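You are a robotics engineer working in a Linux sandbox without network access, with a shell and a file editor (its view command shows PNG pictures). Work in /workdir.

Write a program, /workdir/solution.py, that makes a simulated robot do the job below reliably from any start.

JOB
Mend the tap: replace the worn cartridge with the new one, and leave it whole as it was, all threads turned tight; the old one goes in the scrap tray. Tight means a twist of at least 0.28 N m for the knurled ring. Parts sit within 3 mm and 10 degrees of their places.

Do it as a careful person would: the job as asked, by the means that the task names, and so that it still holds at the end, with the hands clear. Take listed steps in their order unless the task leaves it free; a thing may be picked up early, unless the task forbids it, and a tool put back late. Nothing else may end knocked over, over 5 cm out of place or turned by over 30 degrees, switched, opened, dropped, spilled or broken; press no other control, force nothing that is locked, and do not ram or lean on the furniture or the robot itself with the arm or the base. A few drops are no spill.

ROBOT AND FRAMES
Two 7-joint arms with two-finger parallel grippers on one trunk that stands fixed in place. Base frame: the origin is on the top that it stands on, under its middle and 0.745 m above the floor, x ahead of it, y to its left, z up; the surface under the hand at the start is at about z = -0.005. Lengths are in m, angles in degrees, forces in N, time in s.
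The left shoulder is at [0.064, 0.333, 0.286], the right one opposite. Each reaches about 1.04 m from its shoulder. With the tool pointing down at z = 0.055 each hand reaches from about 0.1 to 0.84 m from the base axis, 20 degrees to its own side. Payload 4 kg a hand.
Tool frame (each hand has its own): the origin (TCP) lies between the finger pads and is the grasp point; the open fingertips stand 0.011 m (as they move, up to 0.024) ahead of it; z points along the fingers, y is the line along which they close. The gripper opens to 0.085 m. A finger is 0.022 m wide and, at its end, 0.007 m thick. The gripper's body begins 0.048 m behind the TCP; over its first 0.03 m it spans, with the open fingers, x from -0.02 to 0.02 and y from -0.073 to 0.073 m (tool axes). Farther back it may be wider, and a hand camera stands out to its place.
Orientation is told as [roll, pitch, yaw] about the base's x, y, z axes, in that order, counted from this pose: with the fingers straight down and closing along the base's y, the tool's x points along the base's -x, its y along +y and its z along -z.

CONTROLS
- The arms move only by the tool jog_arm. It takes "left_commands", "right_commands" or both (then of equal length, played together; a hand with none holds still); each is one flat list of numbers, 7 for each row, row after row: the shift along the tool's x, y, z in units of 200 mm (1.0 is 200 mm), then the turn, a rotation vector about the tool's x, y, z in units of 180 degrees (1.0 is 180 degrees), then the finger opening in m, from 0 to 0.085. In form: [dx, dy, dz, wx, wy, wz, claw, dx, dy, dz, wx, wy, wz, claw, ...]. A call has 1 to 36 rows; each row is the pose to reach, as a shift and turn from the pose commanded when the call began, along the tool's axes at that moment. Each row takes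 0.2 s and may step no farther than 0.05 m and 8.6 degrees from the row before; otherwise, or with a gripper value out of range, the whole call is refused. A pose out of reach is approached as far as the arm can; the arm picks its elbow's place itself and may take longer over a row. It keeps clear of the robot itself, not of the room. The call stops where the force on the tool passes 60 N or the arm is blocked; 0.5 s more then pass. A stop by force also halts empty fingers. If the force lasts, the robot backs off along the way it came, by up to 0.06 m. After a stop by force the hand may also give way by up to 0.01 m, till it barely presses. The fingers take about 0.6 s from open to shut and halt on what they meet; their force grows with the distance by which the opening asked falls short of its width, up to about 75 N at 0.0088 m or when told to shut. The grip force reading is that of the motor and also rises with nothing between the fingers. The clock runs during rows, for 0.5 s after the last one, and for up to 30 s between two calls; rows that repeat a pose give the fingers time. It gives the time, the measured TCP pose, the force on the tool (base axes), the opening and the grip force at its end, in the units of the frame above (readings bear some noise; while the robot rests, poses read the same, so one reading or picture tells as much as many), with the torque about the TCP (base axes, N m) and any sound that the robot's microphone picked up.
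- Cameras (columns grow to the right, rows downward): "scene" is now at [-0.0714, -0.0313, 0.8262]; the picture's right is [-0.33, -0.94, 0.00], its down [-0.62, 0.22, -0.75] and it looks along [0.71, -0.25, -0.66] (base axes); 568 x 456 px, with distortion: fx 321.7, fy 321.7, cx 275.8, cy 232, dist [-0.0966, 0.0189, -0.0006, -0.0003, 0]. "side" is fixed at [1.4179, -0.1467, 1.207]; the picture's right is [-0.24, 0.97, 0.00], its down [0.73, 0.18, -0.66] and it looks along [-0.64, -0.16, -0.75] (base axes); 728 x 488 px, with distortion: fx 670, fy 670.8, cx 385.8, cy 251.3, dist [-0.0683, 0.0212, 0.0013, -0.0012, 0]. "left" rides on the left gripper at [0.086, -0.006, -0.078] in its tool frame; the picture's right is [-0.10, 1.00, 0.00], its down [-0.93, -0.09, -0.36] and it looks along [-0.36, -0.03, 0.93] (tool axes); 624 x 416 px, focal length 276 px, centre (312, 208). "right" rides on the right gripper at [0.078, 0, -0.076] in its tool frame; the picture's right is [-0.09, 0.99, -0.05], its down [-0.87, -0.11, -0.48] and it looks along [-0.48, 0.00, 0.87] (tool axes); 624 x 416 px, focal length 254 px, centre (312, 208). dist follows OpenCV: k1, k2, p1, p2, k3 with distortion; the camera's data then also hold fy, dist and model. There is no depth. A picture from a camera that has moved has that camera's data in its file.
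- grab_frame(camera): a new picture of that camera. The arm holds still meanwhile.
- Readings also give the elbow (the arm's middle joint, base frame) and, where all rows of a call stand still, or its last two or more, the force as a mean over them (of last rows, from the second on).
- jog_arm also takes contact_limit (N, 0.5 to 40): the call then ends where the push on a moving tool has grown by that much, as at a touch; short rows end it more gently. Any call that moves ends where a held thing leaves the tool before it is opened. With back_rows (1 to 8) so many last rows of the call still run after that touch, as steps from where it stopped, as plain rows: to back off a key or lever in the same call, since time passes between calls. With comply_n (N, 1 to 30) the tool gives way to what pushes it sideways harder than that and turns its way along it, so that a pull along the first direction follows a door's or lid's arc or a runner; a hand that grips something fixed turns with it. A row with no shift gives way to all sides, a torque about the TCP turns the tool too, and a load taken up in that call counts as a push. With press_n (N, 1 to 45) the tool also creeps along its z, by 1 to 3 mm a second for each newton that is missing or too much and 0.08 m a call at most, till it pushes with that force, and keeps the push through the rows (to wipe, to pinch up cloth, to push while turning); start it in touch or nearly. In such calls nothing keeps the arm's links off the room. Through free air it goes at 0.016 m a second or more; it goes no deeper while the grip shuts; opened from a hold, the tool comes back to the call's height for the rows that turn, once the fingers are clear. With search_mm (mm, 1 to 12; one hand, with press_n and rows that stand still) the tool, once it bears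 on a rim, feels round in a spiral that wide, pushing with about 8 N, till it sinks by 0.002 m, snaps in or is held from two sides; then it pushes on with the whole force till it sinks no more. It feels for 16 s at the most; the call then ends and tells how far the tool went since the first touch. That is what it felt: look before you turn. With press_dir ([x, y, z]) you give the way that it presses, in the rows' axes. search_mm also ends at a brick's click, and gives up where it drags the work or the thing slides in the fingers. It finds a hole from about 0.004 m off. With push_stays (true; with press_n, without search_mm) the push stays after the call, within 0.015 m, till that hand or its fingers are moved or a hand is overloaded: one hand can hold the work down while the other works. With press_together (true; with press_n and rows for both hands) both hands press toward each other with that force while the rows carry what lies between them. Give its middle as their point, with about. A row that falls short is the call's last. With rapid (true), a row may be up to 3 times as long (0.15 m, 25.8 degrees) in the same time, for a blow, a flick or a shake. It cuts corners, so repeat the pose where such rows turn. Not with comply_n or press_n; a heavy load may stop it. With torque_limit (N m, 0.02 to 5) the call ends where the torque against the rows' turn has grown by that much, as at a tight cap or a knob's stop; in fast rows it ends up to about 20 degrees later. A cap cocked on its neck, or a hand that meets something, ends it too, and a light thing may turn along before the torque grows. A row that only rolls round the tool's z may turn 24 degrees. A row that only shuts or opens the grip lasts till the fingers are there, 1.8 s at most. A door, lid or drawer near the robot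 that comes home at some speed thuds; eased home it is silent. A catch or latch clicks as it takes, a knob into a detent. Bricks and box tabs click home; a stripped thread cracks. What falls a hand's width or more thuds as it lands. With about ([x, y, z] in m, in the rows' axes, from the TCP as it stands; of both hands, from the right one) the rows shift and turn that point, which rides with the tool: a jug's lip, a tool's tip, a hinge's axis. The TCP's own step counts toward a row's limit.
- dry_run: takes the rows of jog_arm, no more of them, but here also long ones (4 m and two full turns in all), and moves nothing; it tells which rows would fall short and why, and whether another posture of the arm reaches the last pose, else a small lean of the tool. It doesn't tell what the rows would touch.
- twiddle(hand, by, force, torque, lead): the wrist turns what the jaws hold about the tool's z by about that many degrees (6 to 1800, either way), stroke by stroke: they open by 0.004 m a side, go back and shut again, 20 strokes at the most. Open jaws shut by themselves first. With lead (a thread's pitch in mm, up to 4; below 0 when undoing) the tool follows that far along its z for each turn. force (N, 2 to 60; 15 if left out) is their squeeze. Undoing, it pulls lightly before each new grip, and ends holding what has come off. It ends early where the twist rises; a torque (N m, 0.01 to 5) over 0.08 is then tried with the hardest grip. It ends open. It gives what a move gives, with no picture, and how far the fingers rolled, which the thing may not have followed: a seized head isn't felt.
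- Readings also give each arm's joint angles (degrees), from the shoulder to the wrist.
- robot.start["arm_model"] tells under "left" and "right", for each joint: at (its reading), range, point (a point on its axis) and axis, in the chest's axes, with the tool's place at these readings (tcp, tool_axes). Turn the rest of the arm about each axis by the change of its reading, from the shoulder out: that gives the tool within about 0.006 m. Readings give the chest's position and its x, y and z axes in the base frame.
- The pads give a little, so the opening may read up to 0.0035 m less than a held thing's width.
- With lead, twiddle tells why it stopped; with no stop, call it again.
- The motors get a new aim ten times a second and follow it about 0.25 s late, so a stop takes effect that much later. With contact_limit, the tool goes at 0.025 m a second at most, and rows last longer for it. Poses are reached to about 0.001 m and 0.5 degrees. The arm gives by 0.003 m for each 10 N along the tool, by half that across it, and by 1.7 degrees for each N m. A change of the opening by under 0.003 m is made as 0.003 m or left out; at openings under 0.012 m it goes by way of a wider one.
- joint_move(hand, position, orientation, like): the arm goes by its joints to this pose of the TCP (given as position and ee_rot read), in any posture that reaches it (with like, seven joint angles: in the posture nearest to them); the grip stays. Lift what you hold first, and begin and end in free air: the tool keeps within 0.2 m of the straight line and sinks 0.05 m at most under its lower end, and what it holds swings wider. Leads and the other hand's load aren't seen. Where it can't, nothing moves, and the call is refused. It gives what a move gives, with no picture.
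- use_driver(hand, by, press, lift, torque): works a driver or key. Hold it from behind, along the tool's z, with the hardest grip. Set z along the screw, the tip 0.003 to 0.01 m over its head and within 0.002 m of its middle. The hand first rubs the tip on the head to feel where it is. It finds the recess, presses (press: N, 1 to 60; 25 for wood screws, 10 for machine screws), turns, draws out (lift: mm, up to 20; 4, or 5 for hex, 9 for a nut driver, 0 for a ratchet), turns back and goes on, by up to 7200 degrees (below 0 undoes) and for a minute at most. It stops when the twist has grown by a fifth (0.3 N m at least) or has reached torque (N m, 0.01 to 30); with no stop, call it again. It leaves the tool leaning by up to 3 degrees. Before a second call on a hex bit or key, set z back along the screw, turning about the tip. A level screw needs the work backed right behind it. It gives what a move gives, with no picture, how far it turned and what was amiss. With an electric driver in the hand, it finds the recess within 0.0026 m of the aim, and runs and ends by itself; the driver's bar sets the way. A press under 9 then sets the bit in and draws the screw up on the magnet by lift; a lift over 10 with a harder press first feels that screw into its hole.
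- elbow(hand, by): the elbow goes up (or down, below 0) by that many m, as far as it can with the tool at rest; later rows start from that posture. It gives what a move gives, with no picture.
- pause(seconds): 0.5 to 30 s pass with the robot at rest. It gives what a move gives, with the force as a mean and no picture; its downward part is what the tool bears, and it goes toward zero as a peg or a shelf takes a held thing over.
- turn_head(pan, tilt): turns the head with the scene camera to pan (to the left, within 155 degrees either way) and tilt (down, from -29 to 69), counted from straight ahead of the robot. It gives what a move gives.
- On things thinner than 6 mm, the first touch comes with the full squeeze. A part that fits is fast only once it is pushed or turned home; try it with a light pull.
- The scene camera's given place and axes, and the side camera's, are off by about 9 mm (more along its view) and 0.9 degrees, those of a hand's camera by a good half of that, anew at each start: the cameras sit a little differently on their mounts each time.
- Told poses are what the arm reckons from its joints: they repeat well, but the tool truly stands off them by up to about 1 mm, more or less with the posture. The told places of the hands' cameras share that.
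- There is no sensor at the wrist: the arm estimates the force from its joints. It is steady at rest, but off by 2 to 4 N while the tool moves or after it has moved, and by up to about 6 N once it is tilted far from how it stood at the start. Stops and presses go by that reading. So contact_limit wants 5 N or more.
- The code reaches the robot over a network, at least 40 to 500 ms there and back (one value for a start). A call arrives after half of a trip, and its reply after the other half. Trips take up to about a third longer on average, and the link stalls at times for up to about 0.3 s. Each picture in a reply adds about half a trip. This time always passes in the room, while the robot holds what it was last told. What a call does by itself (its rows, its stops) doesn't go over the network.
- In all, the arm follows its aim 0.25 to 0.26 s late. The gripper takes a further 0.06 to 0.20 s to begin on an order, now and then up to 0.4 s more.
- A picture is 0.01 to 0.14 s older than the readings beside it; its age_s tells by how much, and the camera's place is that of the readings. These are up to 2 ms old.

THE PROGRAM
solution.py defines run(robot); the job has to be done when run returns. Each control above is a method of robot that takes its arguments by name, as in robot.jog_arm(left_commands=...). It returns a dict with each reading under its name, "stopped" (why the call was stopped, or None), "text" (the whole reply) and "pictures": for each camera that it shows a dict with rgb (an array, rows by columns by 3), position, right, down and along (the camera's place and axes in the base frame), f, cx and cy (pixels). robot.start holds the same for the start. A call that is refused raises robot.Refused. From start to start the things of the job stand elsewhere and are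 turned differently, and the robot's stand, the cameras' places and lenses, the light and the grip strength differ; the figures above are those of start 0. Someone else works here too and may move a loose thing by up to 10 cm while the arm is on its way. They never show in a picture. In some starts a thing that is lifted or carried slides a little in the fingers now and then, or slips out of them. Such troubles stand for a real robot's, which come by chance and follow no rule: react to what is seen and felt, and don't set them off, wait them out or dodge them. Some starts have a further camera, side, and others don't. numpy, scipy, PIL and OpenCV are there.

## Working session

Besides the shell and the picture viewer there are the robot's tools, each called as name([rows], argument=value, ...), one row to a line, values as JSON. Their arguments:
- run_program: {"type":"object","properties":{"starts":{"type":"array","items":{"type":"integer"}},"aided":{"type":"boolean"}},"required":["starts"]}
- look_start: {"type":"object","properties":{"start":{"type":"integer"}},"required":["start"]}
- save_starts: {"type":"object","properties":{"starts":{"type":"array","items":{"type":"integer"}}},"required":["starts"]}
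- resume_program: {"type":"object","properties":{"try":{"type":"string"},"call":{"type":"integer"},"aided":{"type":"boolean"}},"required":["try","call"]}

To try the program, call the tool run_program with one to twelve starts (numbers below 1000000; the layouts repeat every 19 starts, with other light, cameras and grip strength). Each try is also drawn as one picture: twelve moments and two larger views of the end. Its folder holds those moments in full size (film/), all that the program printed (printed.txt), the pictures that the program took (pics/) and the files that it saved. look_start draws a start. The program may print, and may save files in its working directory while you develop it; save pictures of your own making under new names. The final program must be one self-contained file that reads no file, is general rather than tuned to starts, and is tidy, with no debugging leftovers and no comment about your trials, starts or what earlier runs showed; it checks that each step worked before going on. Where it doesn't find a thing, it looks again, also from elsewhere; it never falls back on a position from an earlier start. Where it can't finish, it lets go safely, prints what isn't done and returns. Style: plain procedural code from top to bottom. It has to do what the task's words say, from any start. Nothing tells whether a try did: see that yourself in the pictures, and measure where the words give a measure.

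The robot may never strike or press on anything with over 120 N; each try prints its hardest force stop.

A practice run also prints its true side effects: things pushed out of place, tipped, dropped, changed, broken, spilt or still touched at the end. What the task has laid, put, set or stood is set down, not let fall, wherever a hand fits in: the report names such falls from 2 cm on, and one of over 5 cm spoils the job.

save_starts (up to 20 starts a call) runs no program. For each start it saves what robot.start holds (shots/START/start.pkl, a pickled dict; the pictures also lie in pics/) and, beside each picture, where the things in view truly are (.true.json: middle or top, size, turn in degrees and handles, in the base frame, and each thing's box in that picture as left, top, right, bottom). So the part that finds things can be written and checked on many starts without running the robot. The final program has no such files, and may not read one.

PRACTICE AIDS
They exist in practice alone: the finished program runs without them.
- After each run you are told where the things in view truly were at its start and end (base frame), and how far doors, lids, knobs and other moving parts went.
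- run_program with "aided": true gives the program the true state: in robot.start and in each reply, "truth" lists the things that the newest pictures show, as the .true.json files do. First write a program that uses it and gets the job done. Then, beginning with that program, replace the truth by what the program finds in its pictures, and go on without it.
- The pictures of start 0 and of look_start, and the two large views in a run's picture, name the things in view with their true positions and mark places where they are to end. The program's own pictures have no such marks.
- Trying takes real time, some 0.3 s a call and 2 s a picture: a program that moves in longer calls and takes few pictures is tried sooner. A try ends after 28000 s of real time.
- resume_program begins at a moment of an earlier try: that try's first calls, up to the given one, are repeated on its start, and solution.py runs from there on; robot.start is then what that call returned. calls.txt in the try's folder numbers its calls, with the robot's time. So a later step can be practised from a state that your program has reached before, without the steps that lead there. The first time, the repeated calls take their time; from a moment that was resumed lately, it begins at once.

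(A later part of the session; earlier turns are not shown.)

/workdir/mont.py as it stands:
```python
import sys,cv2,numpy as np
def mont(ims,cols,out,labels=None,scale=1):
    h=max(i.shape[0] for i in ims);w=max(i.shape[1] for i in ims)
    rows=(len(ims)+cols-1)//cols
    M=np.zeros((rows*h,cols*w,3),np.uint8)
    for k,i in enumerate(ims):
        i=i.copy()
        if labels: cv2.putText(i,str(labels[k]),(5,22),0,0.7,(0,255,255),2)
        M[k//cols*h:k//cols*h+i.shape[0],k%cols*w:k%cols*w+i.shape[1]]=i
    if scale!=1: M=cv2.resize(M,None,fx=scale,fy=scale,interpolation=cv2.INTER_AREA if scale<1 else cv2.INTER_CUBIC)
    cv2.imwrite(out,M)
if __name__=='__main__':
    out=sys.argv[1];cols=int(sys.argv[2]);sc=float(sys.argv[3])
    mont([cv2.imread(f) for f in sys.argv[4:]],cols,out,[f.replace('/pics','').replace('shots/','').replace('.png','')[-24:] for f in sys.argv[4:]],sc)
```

View /workdir/tmp/side_a.png

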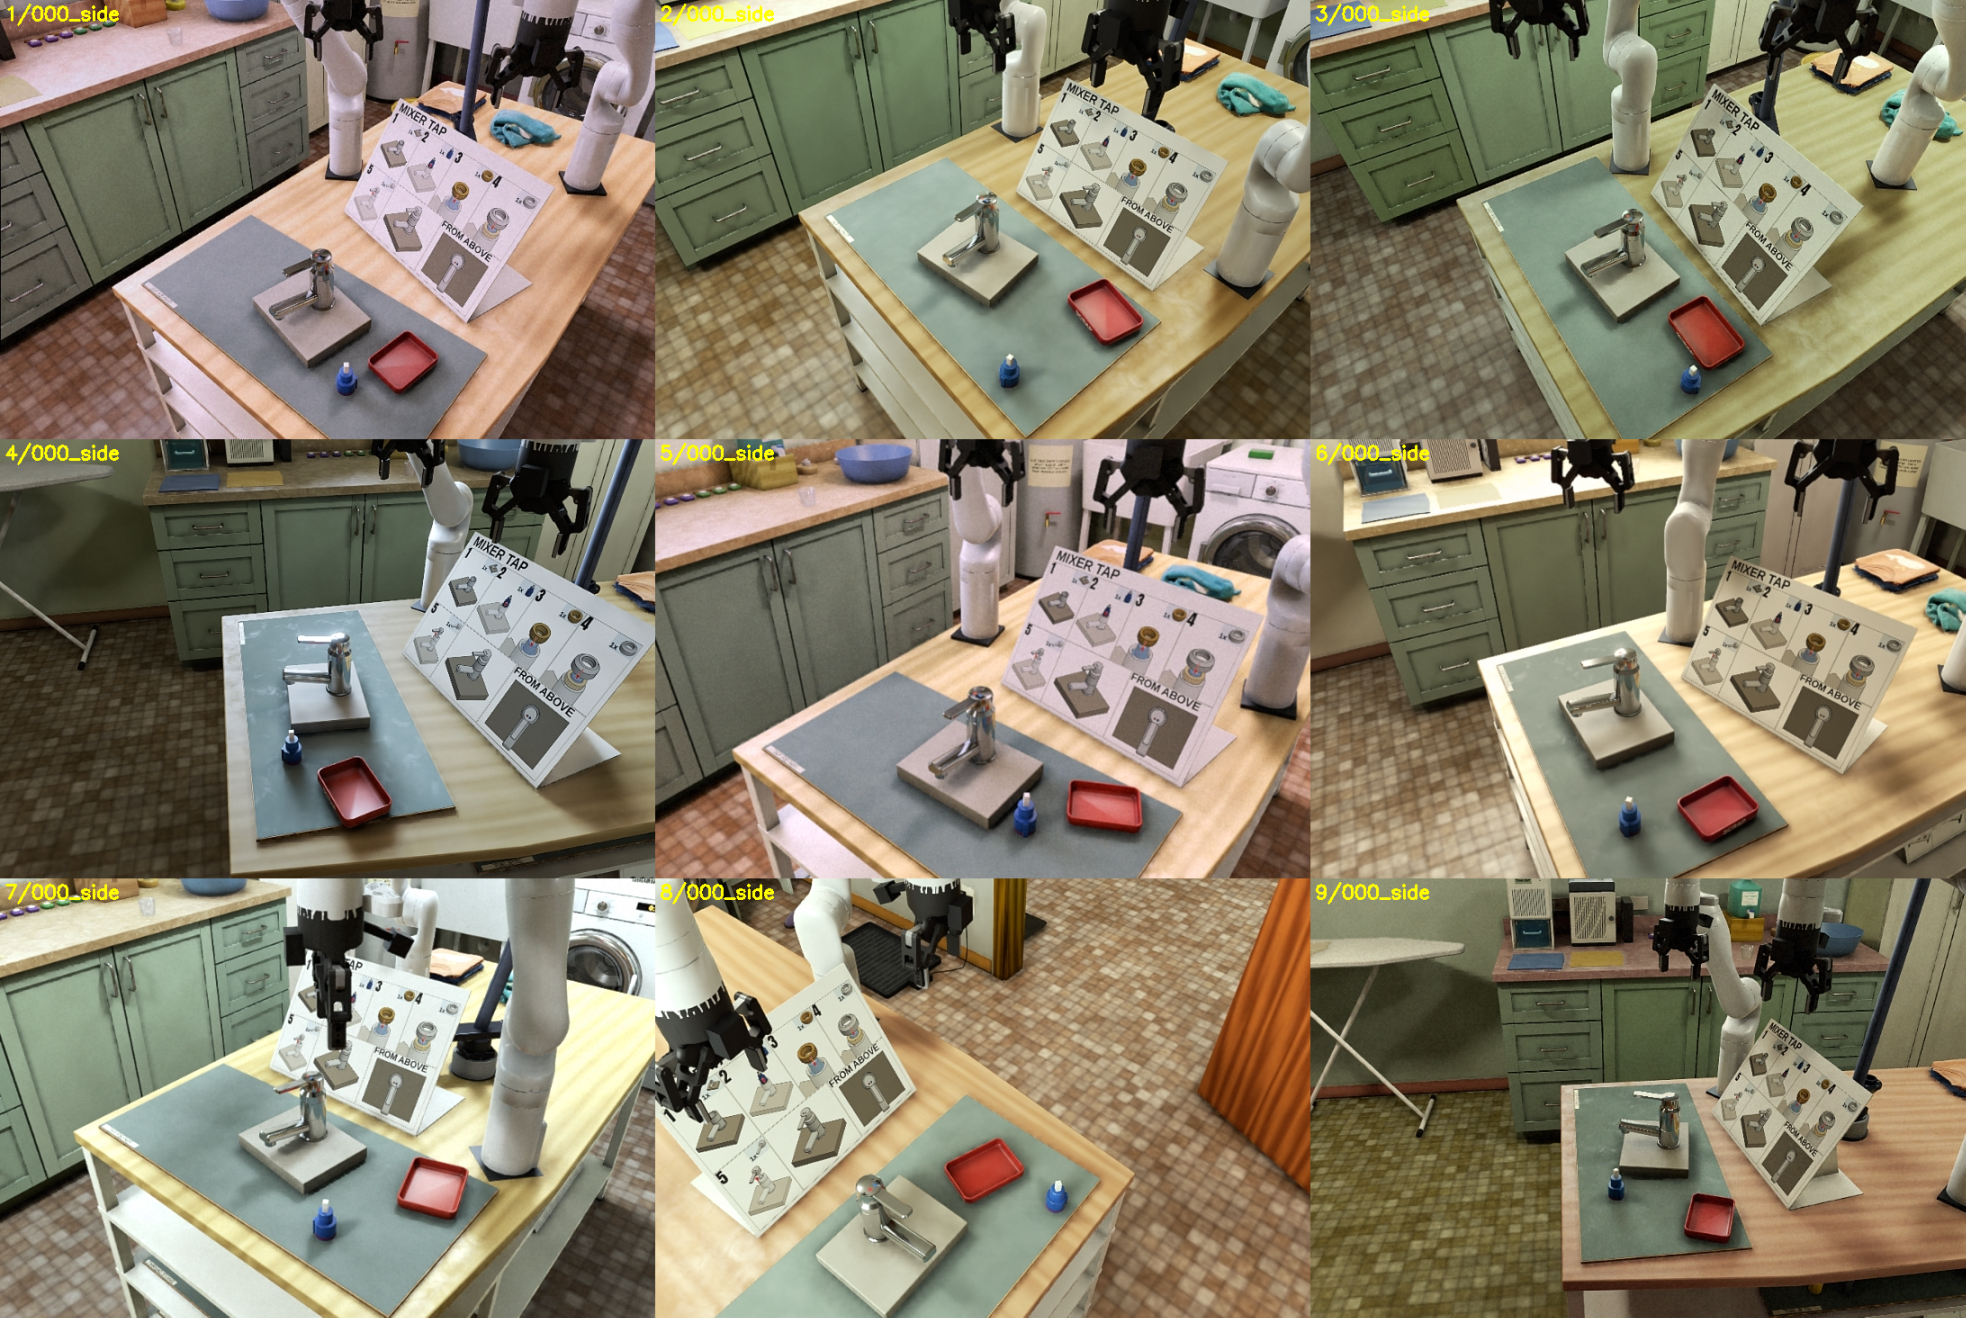

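View /workdir/tmp/side_b.png

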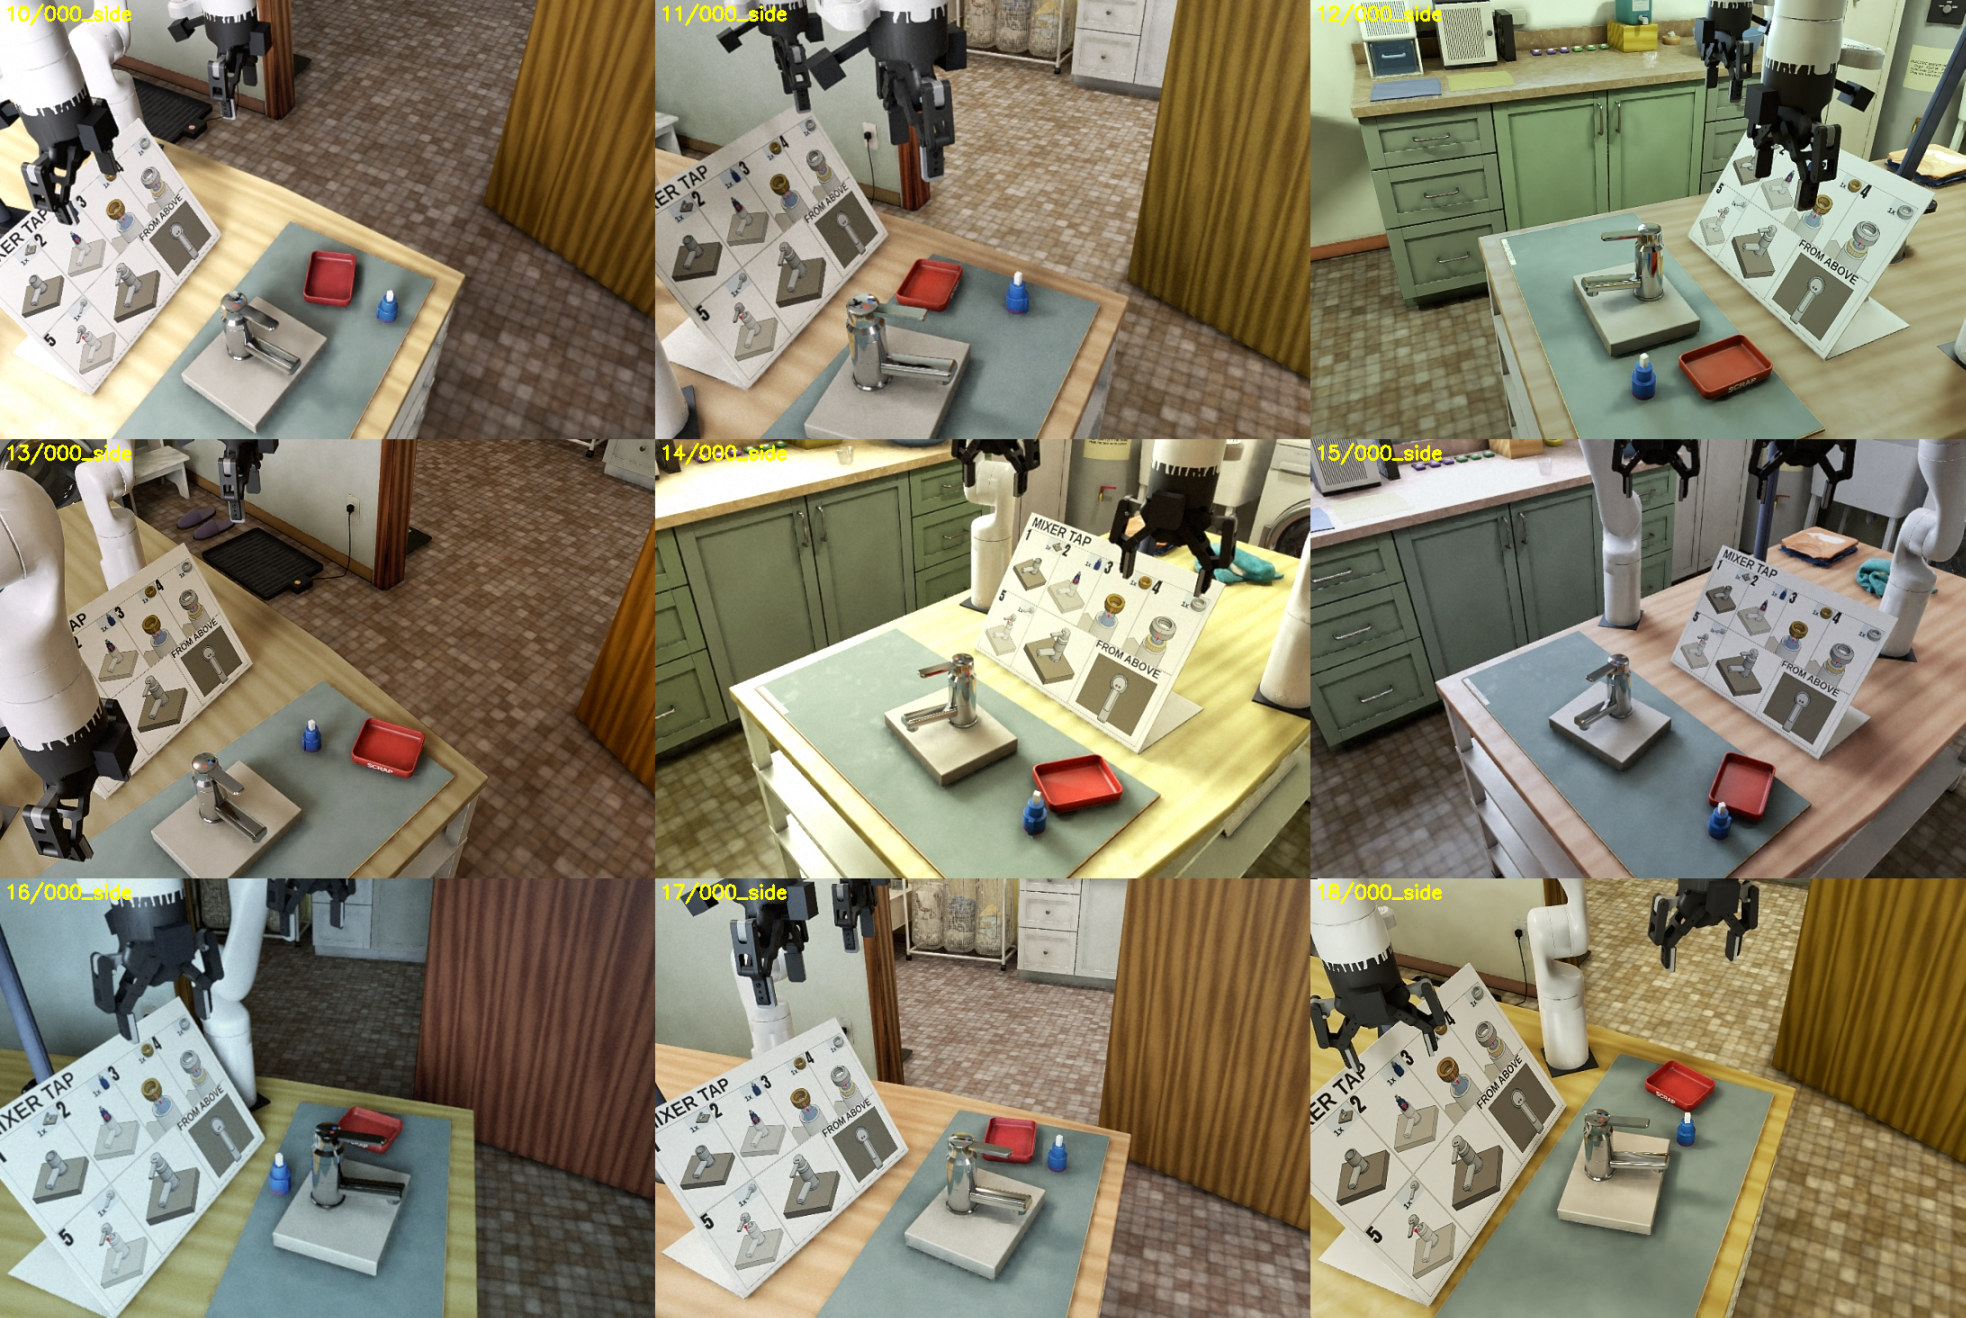

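```bash
cd /workdir && python3 -c "
import pickle,json,glob
for i in range(19):
    s=pickle.load(open(f'shots/{i}/start.pkl','rb'))
    T={}
    for f in glob.glob(f'shots/{i}/pics/*.true.json'):
        for t in json.load(open(f))['things']: T[t['name']]=t
    print(i,'L',s['left_position'],s['left_ee_rot'],'R',s['right_position'],s['right_ee_rot'],s['head pan, tilt'],[ (k,v['f'],v['rgb'].shape[:2]) for k,v in s['pictures'].items()])
    for n,t in T.items(): print('    ',n[:11],t.get('centre',t.get('top')),t['size'],t['yaw'],t.get('foot_top_z',''))
"
```

```text
0 L [0.3718, -0.0564, 0.4545] [0.0, 0.0, 0.0] R [0.3108, -0.3385, 0.452] [0.0, 0.0, 0.1] [-19.5, 41.0] [('scene', 321.7, (456, 568)), ('right', 253.8, (416, 624)), ('left', 275.7, (416, 624)), ('side', 670.0, (488, 728))]
     new cartrid [0.829, -0.392, 0.038] [0.035, 0.037, 0.072] -100.0 [0.002, 0.074]
     chrome dome [0.607, -0.399, 0.127] [0.048, 0.048, 0.02] 46.0 [0.117, 0.138]
     tap lever [0.63, -0.421, 0.154] [0.041, 0.106, 0.028] 46.0 [0.14, 0.168]
     scrap tray [0.767, -0.267, 0.006] [0.112, 0.085] 38.0 
     tap leaflet [0.436, -0.155, 0.131] [0.43, 0.197, 0.272] 56.0 [-0.005, 0.267]
1 L [0.4593, 0.0049, 0.4124] [0.0, 0.0, 0.1] R [0.334, -0.3164, 0.4325] [0.0, 0.0, 0.0] [-11.1, 43.6] [('scene', 255.7, (456, 568)), ('right', 248.0, (416, 624)), ('left', 244.5, (416, 624)), ('side', 551.8, (488, 728))]
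     new cartrid [0.773, -0.265, 0.033] [0.034, 0.036, 0.07] -171.0 [-0.002, 0.068]
     chrome dome [0.601, -0.33, 0.12] [0.047, 0.047, 0.02] 44.0 [0.11, 0.13]
     tap lever [0.623, -0.352, 0.146] [0.04, 0.103, 0.028] 44.0 [0.132, 0.16]
     scrap tray [0.715, -0.166, 0.002] [0.106, 0.078] -43.0 
     tap leaflet [0.366, -0.099, 0.13] [0.441, 0.202, 0.278] 39.0 [-0.009, 0.27]
2 L [0.3356, 0.1698, 0.4282] [0.0, 0.0, 0.0] R [0.3588, -0.1131, 0.3797] [0.0, 0.0, 0.0] [26.5, 66.5] [('scene', 243.6, (456, 568)), ('right', 255.7, (416, 624)), ('left', 242.1, (416, 624)), ('side', 601.5, (488, 728))]
     new cartrid [0.576, 0.22, 0.039] [0.033, 0.035, 0.068] 103.0 [0.005, 0.073]
     chrome dome [0.423, -0.022, 0.123] [0.045, 0.045, 0.019] 100.0 [0.113, 0.132]
     tap lever [0.453, -0.017, 0.148] [0.039, 0.1, 0.027] 100.0 [0.135, 0.162]
     scrap tray [0.356, 0.231, 0.016] [0.118, 0.091, 0.021] 79.0 [0.005, 0.026]
     mixer tap [0.456, -0.016, 0.059] [0.188, 0.16, 0.108] 100.0 [0.005, 0.113]
     tap leaflet [0.154, 0.057, 0.121] [0.388, 0.178, 0.245] 91.0 [-0.001, 0.244]
     tap repair  [0.455, -0.016, 0.002] [0.651, 0.336, 0.007] 90.0 [-0.001, 0.005]
3 L [0.3721, -0.0539, 0.4503] [0.1, -0.1, -0.1] R [0.305, -0.4491, 0.4287] [0.0, 0.0, 0.0] [-15.8, 49.1] [('scene', 276.6, (456, 568)), ('right', 291.3, (416, 624)), ('left', 254.9, (416, 624)), ('side', 531.5, (488, 728))]
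     new cartrid [0.658, -0.179, 0.038] [0.034, 0.036, 0.07] 135.0 [0.004, 0.073]
     chrome dome [0.405, -0.3, 0.125] [0.047, 0.047, 0.02] 41.0 [0.115, 0.135]
     tap lever [0.425, -0.324, 0.151] [0.04, 0.103, 0.028] 41.0 [0.137, 0.165]
     scrap tray [0.556, -0.153, 0.007] [0.123, 0.086] 35.0 
     tap leaflet [0.303, -0.08, 0.128] [0.414, 0.19, 0.262] 34.0 [-0.003, 0.258]
     mixer tap [0.427, -0.326, 0.059] [0.193, 0.164, 0.111] 41.0 [0.003, 0.115]
4 L [0.4589, -0.033, 0.3838] [0.0, 0.0, 0.0] R [0.3282, -0.3222, 0.406] [0.0, 0.0, 0.0] [-16.4, 43.7] [('scene', 319.3, (456, 568)), ('right', 236.3, (416, 624)), ('left', 284.7, (416, 624)), ('side', 549.9, (488, 728))]
     new cartrid [0.748, -0.273, 0.037] [0.033, 0.036, 0.069] 46.0 [0.003, 0.071]
     chrome dome [0.561, -0.305, 0.122] [0.046, 0.046, 0.02] 45.0 [0.112, 0.132]
     tap lever [0.583, -0.327, 0.148] [0.04, 0.101, 0.027] 45.0 [0.134, 0.161]
     scrap tray [0.748, -0.139, 0.007] [0.111, 0.081] 62.0 
     tap leaflet [0.348, -0.044, 0.138] [0.449, 0.206, 0.284] 61.0 [-0.004, 0.279]
5 L [0.3678, 0.0793, 0.4108] [0.0, 0.0, 0.1] R [0.3177, -0.2014, 0.4135] [0.0, 0.0, 0.1] [-0.3, 50.5] [('scene', 269.1, (456, 568)), ('right', 235.5, (416, 624)), ('left', 282.5, (416, 624)), ('side', 629.6, (488, 728))]
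     new cartrid [0.603, 0.009, 0.032] [0.034, 0.037, 0.071] 114.0 [-0.003, 0.068]
     chrome dome [0.506, -0.113, 0.121] [0.048, 0.048, 0.02] 78.0 [0.111, 0.131]
     tap lever [0.537, -0.12, 0.147] [0.041, 0.105, 0.028] 78.0 [0.133, 0.161]
     scrap tray [0.515, 0.108, 0.007] [0.113, 0.086, 0.02] -75.0 [-0.003, 0.017]
     tap leaflet [0.232, 0.046, 0.127] [0.434, 0.199, 0.274] 68.0 [-0.01, 0.265]
6 L [0.3739, -0.0434, 0.4604] [0.0, 0.0, 0.0] R [0.3124, -0.4445, 0.409] [0.0, 0.0, 0.0] [-21.1, 48.2] [('scene', 249.4, (456, 568)), ('right', 252.9, (416, 624)), ('left', 234.3, (416, 624)), ('side', 574.9, (488, 728))]
     new cartrid [0.664, -0.264, 0.041] [0.036, 0.038, 0.074] 91.0 [0.004, 0.078]
     chrome dome [0.414, -0.356, 0.132] [0.049, 0.049, 0.021] 45.0 [0.122, 0.143]
     tap lever [0.438, -0.379, 0.16] [0.043, 0.109, 0.029] 45.0 [0.145, 0.174]
     scrap tray [0.589, -0.134, 0.008] [0.109, 0.082] 139.0 
     tap leaflet [0.258, -0.067, 0.125] [0.407, 0.186, 0.257] 62.0 [-0.003, 0.254]
     mixer tap [0.439, -0.381, 0.063] [0.205, 0.174, 0.118] 45.0 [0.004, 0.122]
     tap repair  [0.453, -0.366, 0.0] [0.664, 0.336, 0.007] 44.0 [-0.003, 0.004]
7 L [0.4073, 0.4539, 0.3534] [0.0, -0.1, 0.0] R [0.3734, 0.0454, 0.3928] [0.1, 0.0, 0.0] [24.3, 59.0] [('scene', 313.2, (456, 568)), ('right', 233.0, (416, 624)), ('left', 260.4, (416, 624)), ('side', 643.9, (488, 728))]
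     new cartrid [0.417, 0.47, 0.041] [0.033, 0.035, 0.068] 71.0 [0.007, 0.075]
     chrome dome [0.405, 0.245, 0.125] [0.045, 0.045, 0.019] 123.0 [0.115, 0.135]
     tap lever [0.43, 0.261, 0.15] [0.039, 0.1, 0.027] 123.0 [0.137, 0.164]
     scrap tray [0.223, 0.402, 0.017] [0.122, 0.097, 0.02] -120.0 [0.007, 0.027]
     tap leaflet [0.264, 0.022, 0.128] [0.407, 0.187, 0.257] 130.0 [0.0, 0.257]
     mixer tap [0.432, 0.263, 0.061] [0.189, 0.16, 0.108] 123.0 [0.007, 0.115]
     tap repair  [0.463, 0.262, 0.003] [0.696, 0.334, 0.007] 132.0 [0.0, 0.007]
8 L [0.4152, 0.1964, 0.3784] [0.0, 0.0, -0.2] R [0.3437, -0.1541, 0.4021] [0.0, 0.0, 0.1] [2.5, 49.9] [('scene', 273.6, (456, 568)), ('right', 267.8, (416, 624)), ('left', 256.1, (416, 624)), ('side', 656.8, (488, 728))]
     new cartrid [0.68, 0.117, 0.042] [0.034, 0.037, 0.071] 131.0 [0.007, 0.077]
     chrome dome [0.446, -0.078, 0.13] [0.047, 0.047, 0.02] 80.0 [0.12, 0.14]
     tap lever [0.478, -0.083, 0.156] [0.041, 0.105, 0.028] 80.0 [0.142, 0.17]
     scrap tray [0.538, 0.115, 0.017] [0.125, 0.09, 0.02] -120.0 [0.007, 0.027]
     tap leaflet [0.193, 0.039, 0.131] [0.415, 0.19, 0.262] 83.0 [0.0, 0.262]
     mixer tap [0.48, -0.084, 0.063] [0.197, 0.167, 0.113] 80.0 [0.007, 0.12]
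     tap repair  [0.508, -0.079, 0.003] [0.647, 0.328, 0.007] 79.0 [0.0, 0.007]
9 L [0.376, -0.0105, 0.4421] [-0.1, 0.0, -0.3] R [0.3292, -0.3209, 0.4167] [0.0, 0.0, 0.0] [-11.8, 50.7] [('scene', 324.5, (456, 568)), ('right', 283.1, (416, 624)), ('left', 235.2, (416, 624)), ('side', 631.2, (488, 728))]
     new cartrid [0.621, -0.219, 0.035] [0.035, 0.037, 0.072] 168.0 [-0.001, 0.071]
     chrome dome [0.423, -0.25, 0.124] [0.048, 0.048, 0.02] 41.0 [0.113, 0.134]
     tap lever [0.444, -0.274, 0.15] [0.041, 0.106, 0.028] 41.0 [0.136, 0.165]
     scrap tray [0.539, -0.024, 0.003] [0.114, 0.085] -149.0 
     tap leaflet [0.205, -0.072, 0.124] [0.417, 0.191, 0.264] 62.0 [-0.008, 0.256]
     mixer tap [0.445, -0.276, 0.056] [0.199, 0.169, 0.114] 41.0 [-0.001, 0.113]
     tap repair  [0.459, -0.292, -0.004] [0.684, 0.337, 0.007] 52.0 [-0.008, -0.001]
10 L [0.4358, 0.1474, 0.3499] [0.0, 0.0, 0.0] R [0.3505, -0.1365, 0.3832] [0.0, -0.1, 0.1] [7.6, 47.4] [('scene', 280.9, (456, 568)), ('right', 252.2, (416, 624)), ('left', 281.5, (416, 624)), ('side', 656.8, (488, 728))]
     new cartrid [0.713, 0.048, 0.035] [0.033, 0.036, 0.069] -65.0 [0.0, 0.07]
     chrome dome [0.497, -0.096, 0.121] [0.046, 0.046, 0.02] 70.0 [0.111, 0.131]
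     tap lever [0.526, -0.106, 0.147] [0.04, 0.102, 0.028] 70.0 [0.133, 0.161]
     scrap tray [0.597, 0.095, 0.011] [0.111, 0.087, 0.022] -83.0 [0.0, 0.023]
     tap leaflet [0.231, -0.022, 0.117] [0.393, 0.18, 0.248] 79.0 [-0.007, 0.241]
     mixer tap [0.529, -0.107, 0.056] [0.193, 0.164, 0.111] 70.0 [0.0, 0.111]
     tap repair  [0.553, -0.134, -0.003] [0.664, 0.321, 0.007] 76.0 [-0.007, 0.0]
11 L [0.369, -0.074, 0.3278] [0.0, 0.0, -0.1] R [0.4152, -0.47, 0.3955] [-0.1, 0.0, 0.1] [-24.8, 49.2] [('scene', 247.7, (456, 568)), ('right', 258.7, (416, 624)), ('left', 265.0, (416, 624)), ('side', 650.3, (488, 728))]
     new cartrid [0.626, -0.351, 0.037] [0.036, 0.039, 0.074] 28.0 [0.0, 0.074]
     chrome dome [0.353, -0.412, 0.129] [0.05, 0.05, 0.021] 46.0 [0.119, 0.14]
     tap lever [0.377, -0.435, 0.157] [0.043, 0.11, 0.029] 46.0 [0.142, 0.172]
     scrap tray [0.515, -0.238, 0.011] [0.113, 0.09, 0.021] 47.0 [0.0, 0.021]
     tap leaflet [0.283, -0.109, 0.129] [0.429, 0.197, 0.271] 42.0 [-0.007, 0.264]
     mixer tap [0.379, -0.437, 0.059] [0.206, 0.175, 0.119] 46.0 [0.0, 0.119]
     tap repair  [0.395, -0.47, -0.003] [0.663, 0.332, 0.007] 37.0 [-0.007, 0.0]
12 L [0.4678, 0.2774, 0.3528] [-0.1, -0.2, 0.0] R [0.3681, -0.0773, 0.3649] [0.0, 0.0, 0.0] [29.7, 48.2] [('scene', 267.2, (456, 568)), ('right', 255.5, (416, 624)), ('left', 280.0, (416, 624)), ('side', 604.7, (488, 728))]
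     new cartrid [0.62, 0.225, 0.043] [0.035, 0.038, 0.073] 19.0 [0.007, 0.08]
     chrome dome [0.542, 0.034, 0.134] [0.049, 0.049, 0.021] 94.0 [0.124, 0.145]
     tap lever [0.575, 0.037, 0.162] [0.042, 0.109, 0.029] 94.0 [0.147, 0.176]
     scrap tray [0.484, 0.226, 0.017] [0.126, 0.088, 0.021] -172.0 [0.007, 0.028]
     tap leaflet [0.246, 0.025, 0.136] [0.432, 0.198, 0.273] 97.0 [0.0, 0.273]
     mixer tap [0.577, 0.037, 0.065] [0.204, 0.173, 0.117] 94.0 [0.007, 0.124]
     tap repair  [0.587, 0.038, 0.003] [0.691, 0.325, 0.007] 94.0 [0.0, 0.007]
13 L [0.4573, 0.0481, 0.414] [0.0, 0.0, 0.0] R [0.4319, -0.4545, 0.3348] [0.0, -0.1, 0.0] [-22.2, 47.3] [('scene', 239.8, (456, 568)), ('right', 285.1, (416, 624)), ('left', 270.2, (416, 624)), ('side', 656.8, (488, 728))]
     new cartrid [0.574, -0.083, 0.039] [0.032, 0.035, 0.067] -48.0 [0.006, 0.073]
     chrome dome [0.45, -0.254, 0.122] [0.045, 0.045, 0.019] 57.0 [0.113, 0.132]
     tap lever [0.475, -0.27, 0.147] [0.039, 0.099, 0.026] 57.0 [0.134, 0.16]
     scrap tray [0.71, -0.075, 0.01] [0.106, 0.09] -13.0 
     mixer tap [0.477, -0.271, 0.059] [0.185, 0.158, 0.107] 57.0 [0.006, 0.112]
     tap repair  [0.498, -0.278, 0.003] [0.669, 0.33, 0.007] 53.0 [-0.001, 0.006]
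     tap leaflet [0.252, -0.028, 0.124] [0.393, 0.18, 0.249] 66.0 [-0.001, 0.248]
14 L [0.4303, 0.1612, 0.3398] [0.0, 0.0, 0.0] R [0.3459, -0.148, 0.3862] [0.0, 0.0, -0.1] [2.9, 51.1] [('scene', 235.6, (456, 568)), ('right', 259.8, (416, 624)), ('left', 267.5, (416, 624)), ('side', 650.3, (488, 728))]
     new cartrid [0.609, 0.098, 0.035] [0.032, 0.035, 0.067] 101.0 [0.002, 0.069]
     chrome dome [0.496, -0.106, 0.118] [0.045, 0.045, 0.019] 70.0 [0.109, 0.128]
     tap lever [0.524, -0.116, 0.143] [0.039, 0.099, 0.027] 70.0 [0.13, 0.157]
     scrap tray [0.506, 0.113, 0.012] [0.116, 0.087, 0.021] -41.0 [0.002, 0.023]
     tap leaflet [0.224, -0.014, 0.129] [0.423, 0.194, 0.267] 74.0 [-0.005, 0.263]
     mixer tap [0.527, -0.117, 0.055] [0.186, 0.158, 0.107] 70.0 [0.002, 0.109]
     tap repair  [0.53, -0.143, -0.001] [0.677, 0.34, 0.006] 77.0 [-0.005, 0.002]
15 L [0.3758, 0.0137, 0.443] [0.1, 0.0, 0.1] R [0.31, -0.2114, 0.4159] [0.1, 0.1, 0.2] [-9.3, 49.1] [('scene', 283.7, (456, 568)), ('right', 247.0, (416, 624)), ('left', 282.4, (416, 624)), ('side', 568.8, (488, 728))]
     new cartrid [0.676, -0.037, 0.038] [0.032, 0.035, 0.067] -154.0 [0.005, 0.072]
     chrome dome [0.457, -0.248, 0.122] [0.045, 0.045, 0.019] 63.0 [0.112, 0.131]
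     tap lever [0.484, -0.261, 0.147] [0.039, 0.099, 0.027] 63.0 [0.133, 0.16]
     scrap tray [0.583, -0.004, 0.009] [0.113, 0.084] 168.0 
     tap leaflet [0.286, 0.033, 0.124] [0.398, 0.183, 0.252] 51.0 [-0.002, 0.25]
     mixer tap [0.486, -0.263, 0.058] [0.187, 0.159, 0.107] 63.0 [0.005, 0.112]
16 L [0.3128, 0.3373, 0.4243] [0.2, 0.0, 0.0] R [0.3707, 0.0624, 0.3812] [0.0, -0.1, 0.1] [34.7, 57.5] [('scene', 287.0, (456, 568)), ('right', 265.0, (416, 624)), ('left', 256.9, (416, 624)), ('side', 628.6, (488, 728))]
     new cartrid [0.343, 0.23, 0.038] [0.035, 0.038, 0.074] 81.0 [0.001, 0.075]
     chrome dome [0.436, 0.253, 0.129] [0.049, 0.049, 0.021] 117.0 [0.119, 0.14]
     tap lever [0.466, 0.268, 0.157] [0.042, 0.109, 0.029] 117.0 [0.142, 0.171]
     scrap tray [0.336, 0.45, 0.012] [0.113, 0.096, 0.022] 19.0 [0.001, 0.023]
     tap leaflet [0.212, 0.058, 0.131] [0.433, 0.199, 0.274] 115.0 [-0.006, 0.268]
     mixer tap [0.468, 0.269, 0.06] [0.204, 0.174, 0.117] 117.0 [0.001, 0.119]
     tap repair  [0.477, 0.255, -0.002] [0.65, 0.317, 0.007] 126.0 [-0.006, 0.001]
17 L [0.3639, 0.095, 0.4129] [0.0, 0.0, 0.0] R [0.3418, -0.1573, 0.4205] [0.0, 0.0, 0.0] [-4.2, 49.1] [('scene', 241.6, (456, 568)), ('right', 263.0, (416, 624)), ('left', 234.2, (416, 624)), ('side', 631.2, (488, 728))]
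     new cartrid [0.705, 0.061, 0.038] [0.034, 0.037, 0.071] -125.0 [0.003, 0.074]
     chrome dome [0.55, -0.093, 0.126] [0.047, 0.047, 0.02] 68.0 [0.116, 0.136]
     tap lever [0.579, -0.104, 0.153] [0.041, 0.104, 0.028] 68.0 [0.138, 0.167]
     scrap tray [0.614, 0.124, 0.007] [0.12, 0.091] 87.0 
     tap leaflet [0.255, -0.063, 0.124] [0.405, 0.186, 0.256] 67.0 [-0.004, 0.252]
18 L [0.3829, 0.4592, 0.3778] [0.0, 0.0, -0.1] R [0.3746, 0.04, 0.3166] [0.1, -0.1, -0.2] [28.4, 48.3] [('scene', 298.8, (456, 568)), ('right', 272.3, (416, 624)), ('left', 271.5, (416, 624)), ('side', 637.5, (488, 728))]
     new cartrid [0.375, 0.466, 0.038] [0.033, 0.035, 0.068] -108.0 [0.004, 0.071]
     chrome dome [0.412, 0.294, 0.121] [0.045, 0.045, 0.019] 148.0 [0.112, 0.131]
     tap lever [0.428, 0.319, 0.147] [0.039, 0.1, 0.027] 148.0 [0.133, 0.16]
     scrap tray [0.246, 0.51, 0.016] [0.114, 0.093, 0.024] 30.0 [0.004, 0.027]
     tap leaflet [0.312, 0.065, 0.139] [0.447, 0.205, 0.283] 139.0 [-0.003, 0.28]
     mixer tap [0.429, 0.321, 0.058] [0.188, 0.159, 0.108] 148.0 [0.004, 0.112]
     tap repair  [0.454, 0.332, 0.001] [0.679, 0.337, 0.007] 137.0 [-0.003, 0.004]
```

View /workdir/tmp/scene_a.png

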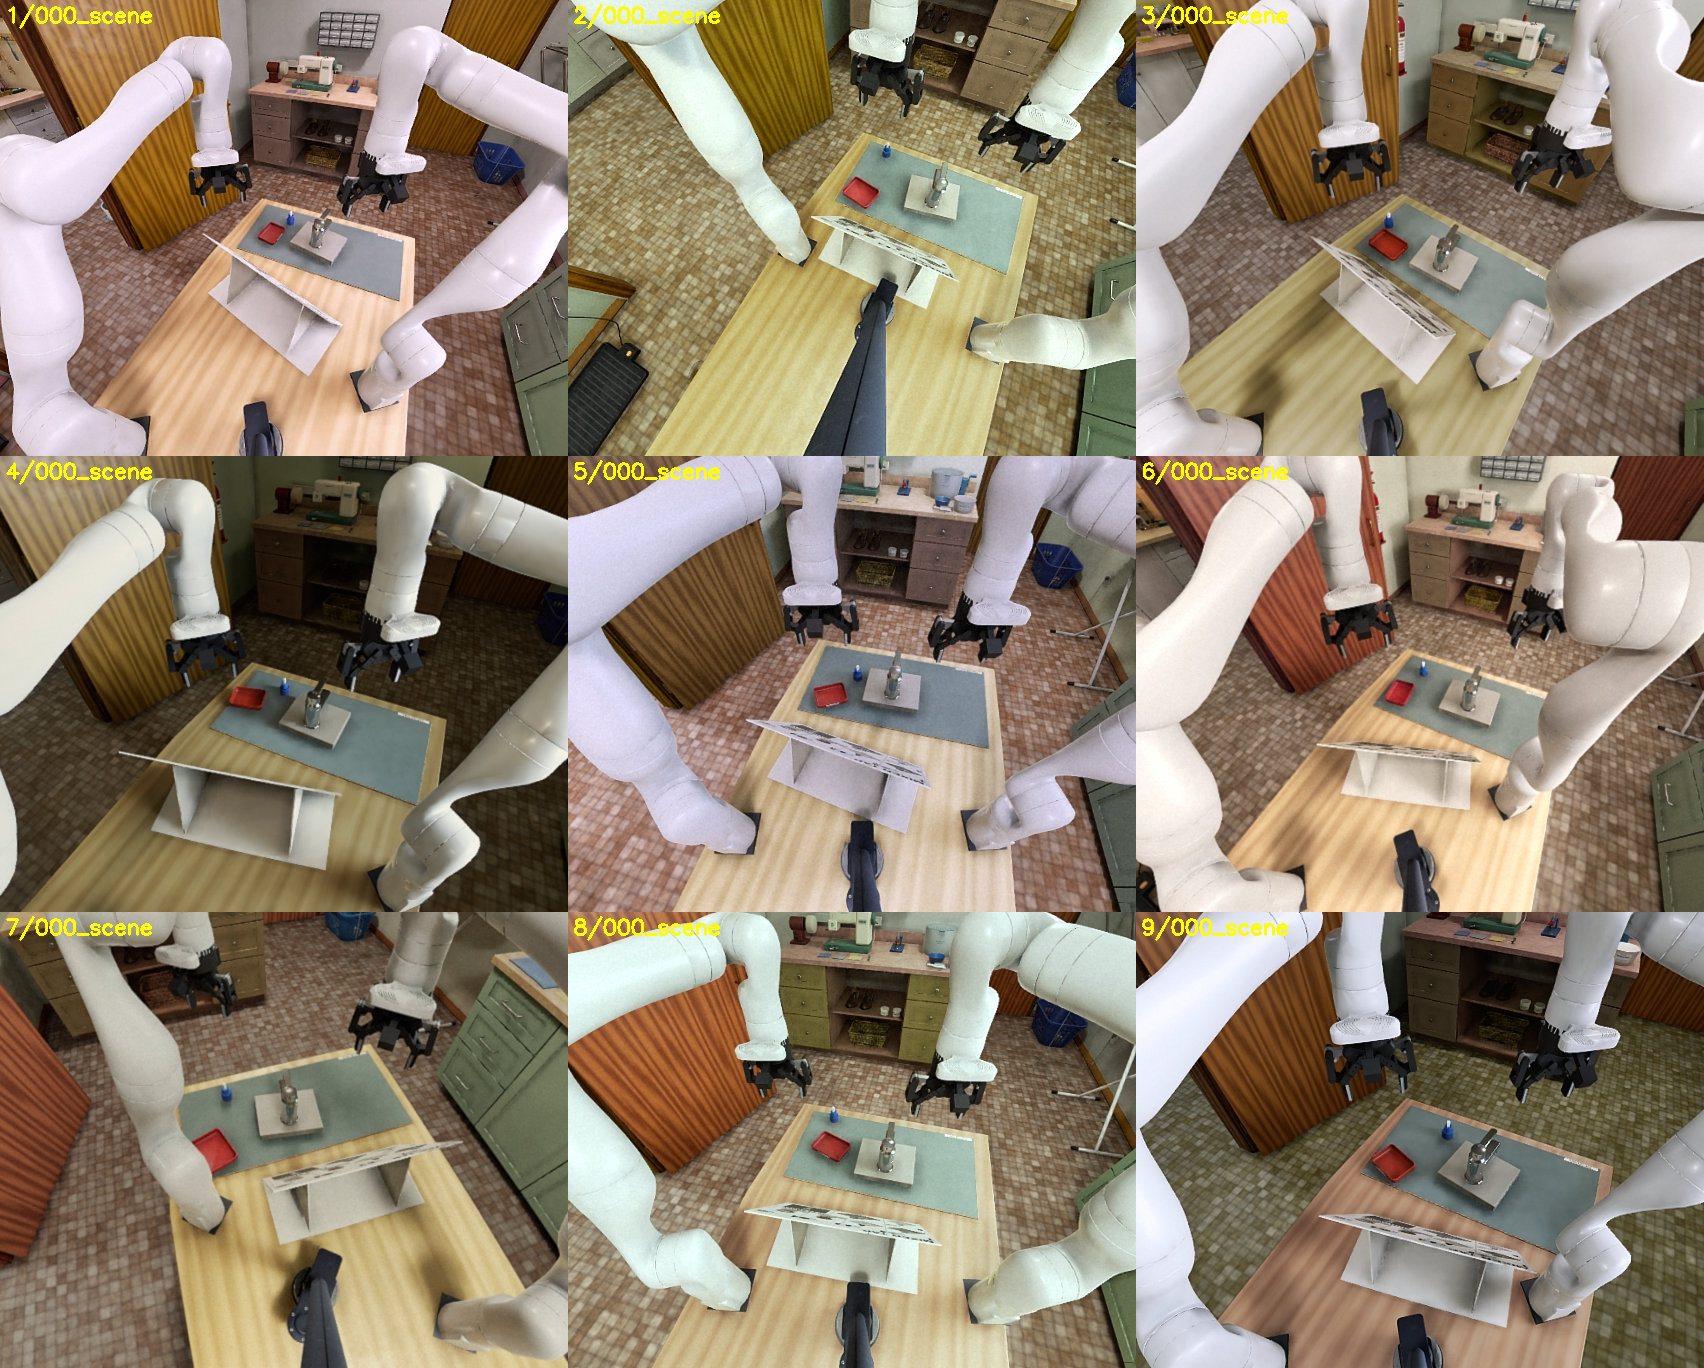

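```bash
cd /workdir && python3 -c "
import cv2
a=cv2.imread('shots/18/pics/000_side.png')[80:480,0:300]
b=cv2.imread('shots/4/pics/000_side.png')[90:400,440:728]
from mont import mont
mont([a,b],2,'tmp/a.png',None,3)
"
```

```text
(no output)
```

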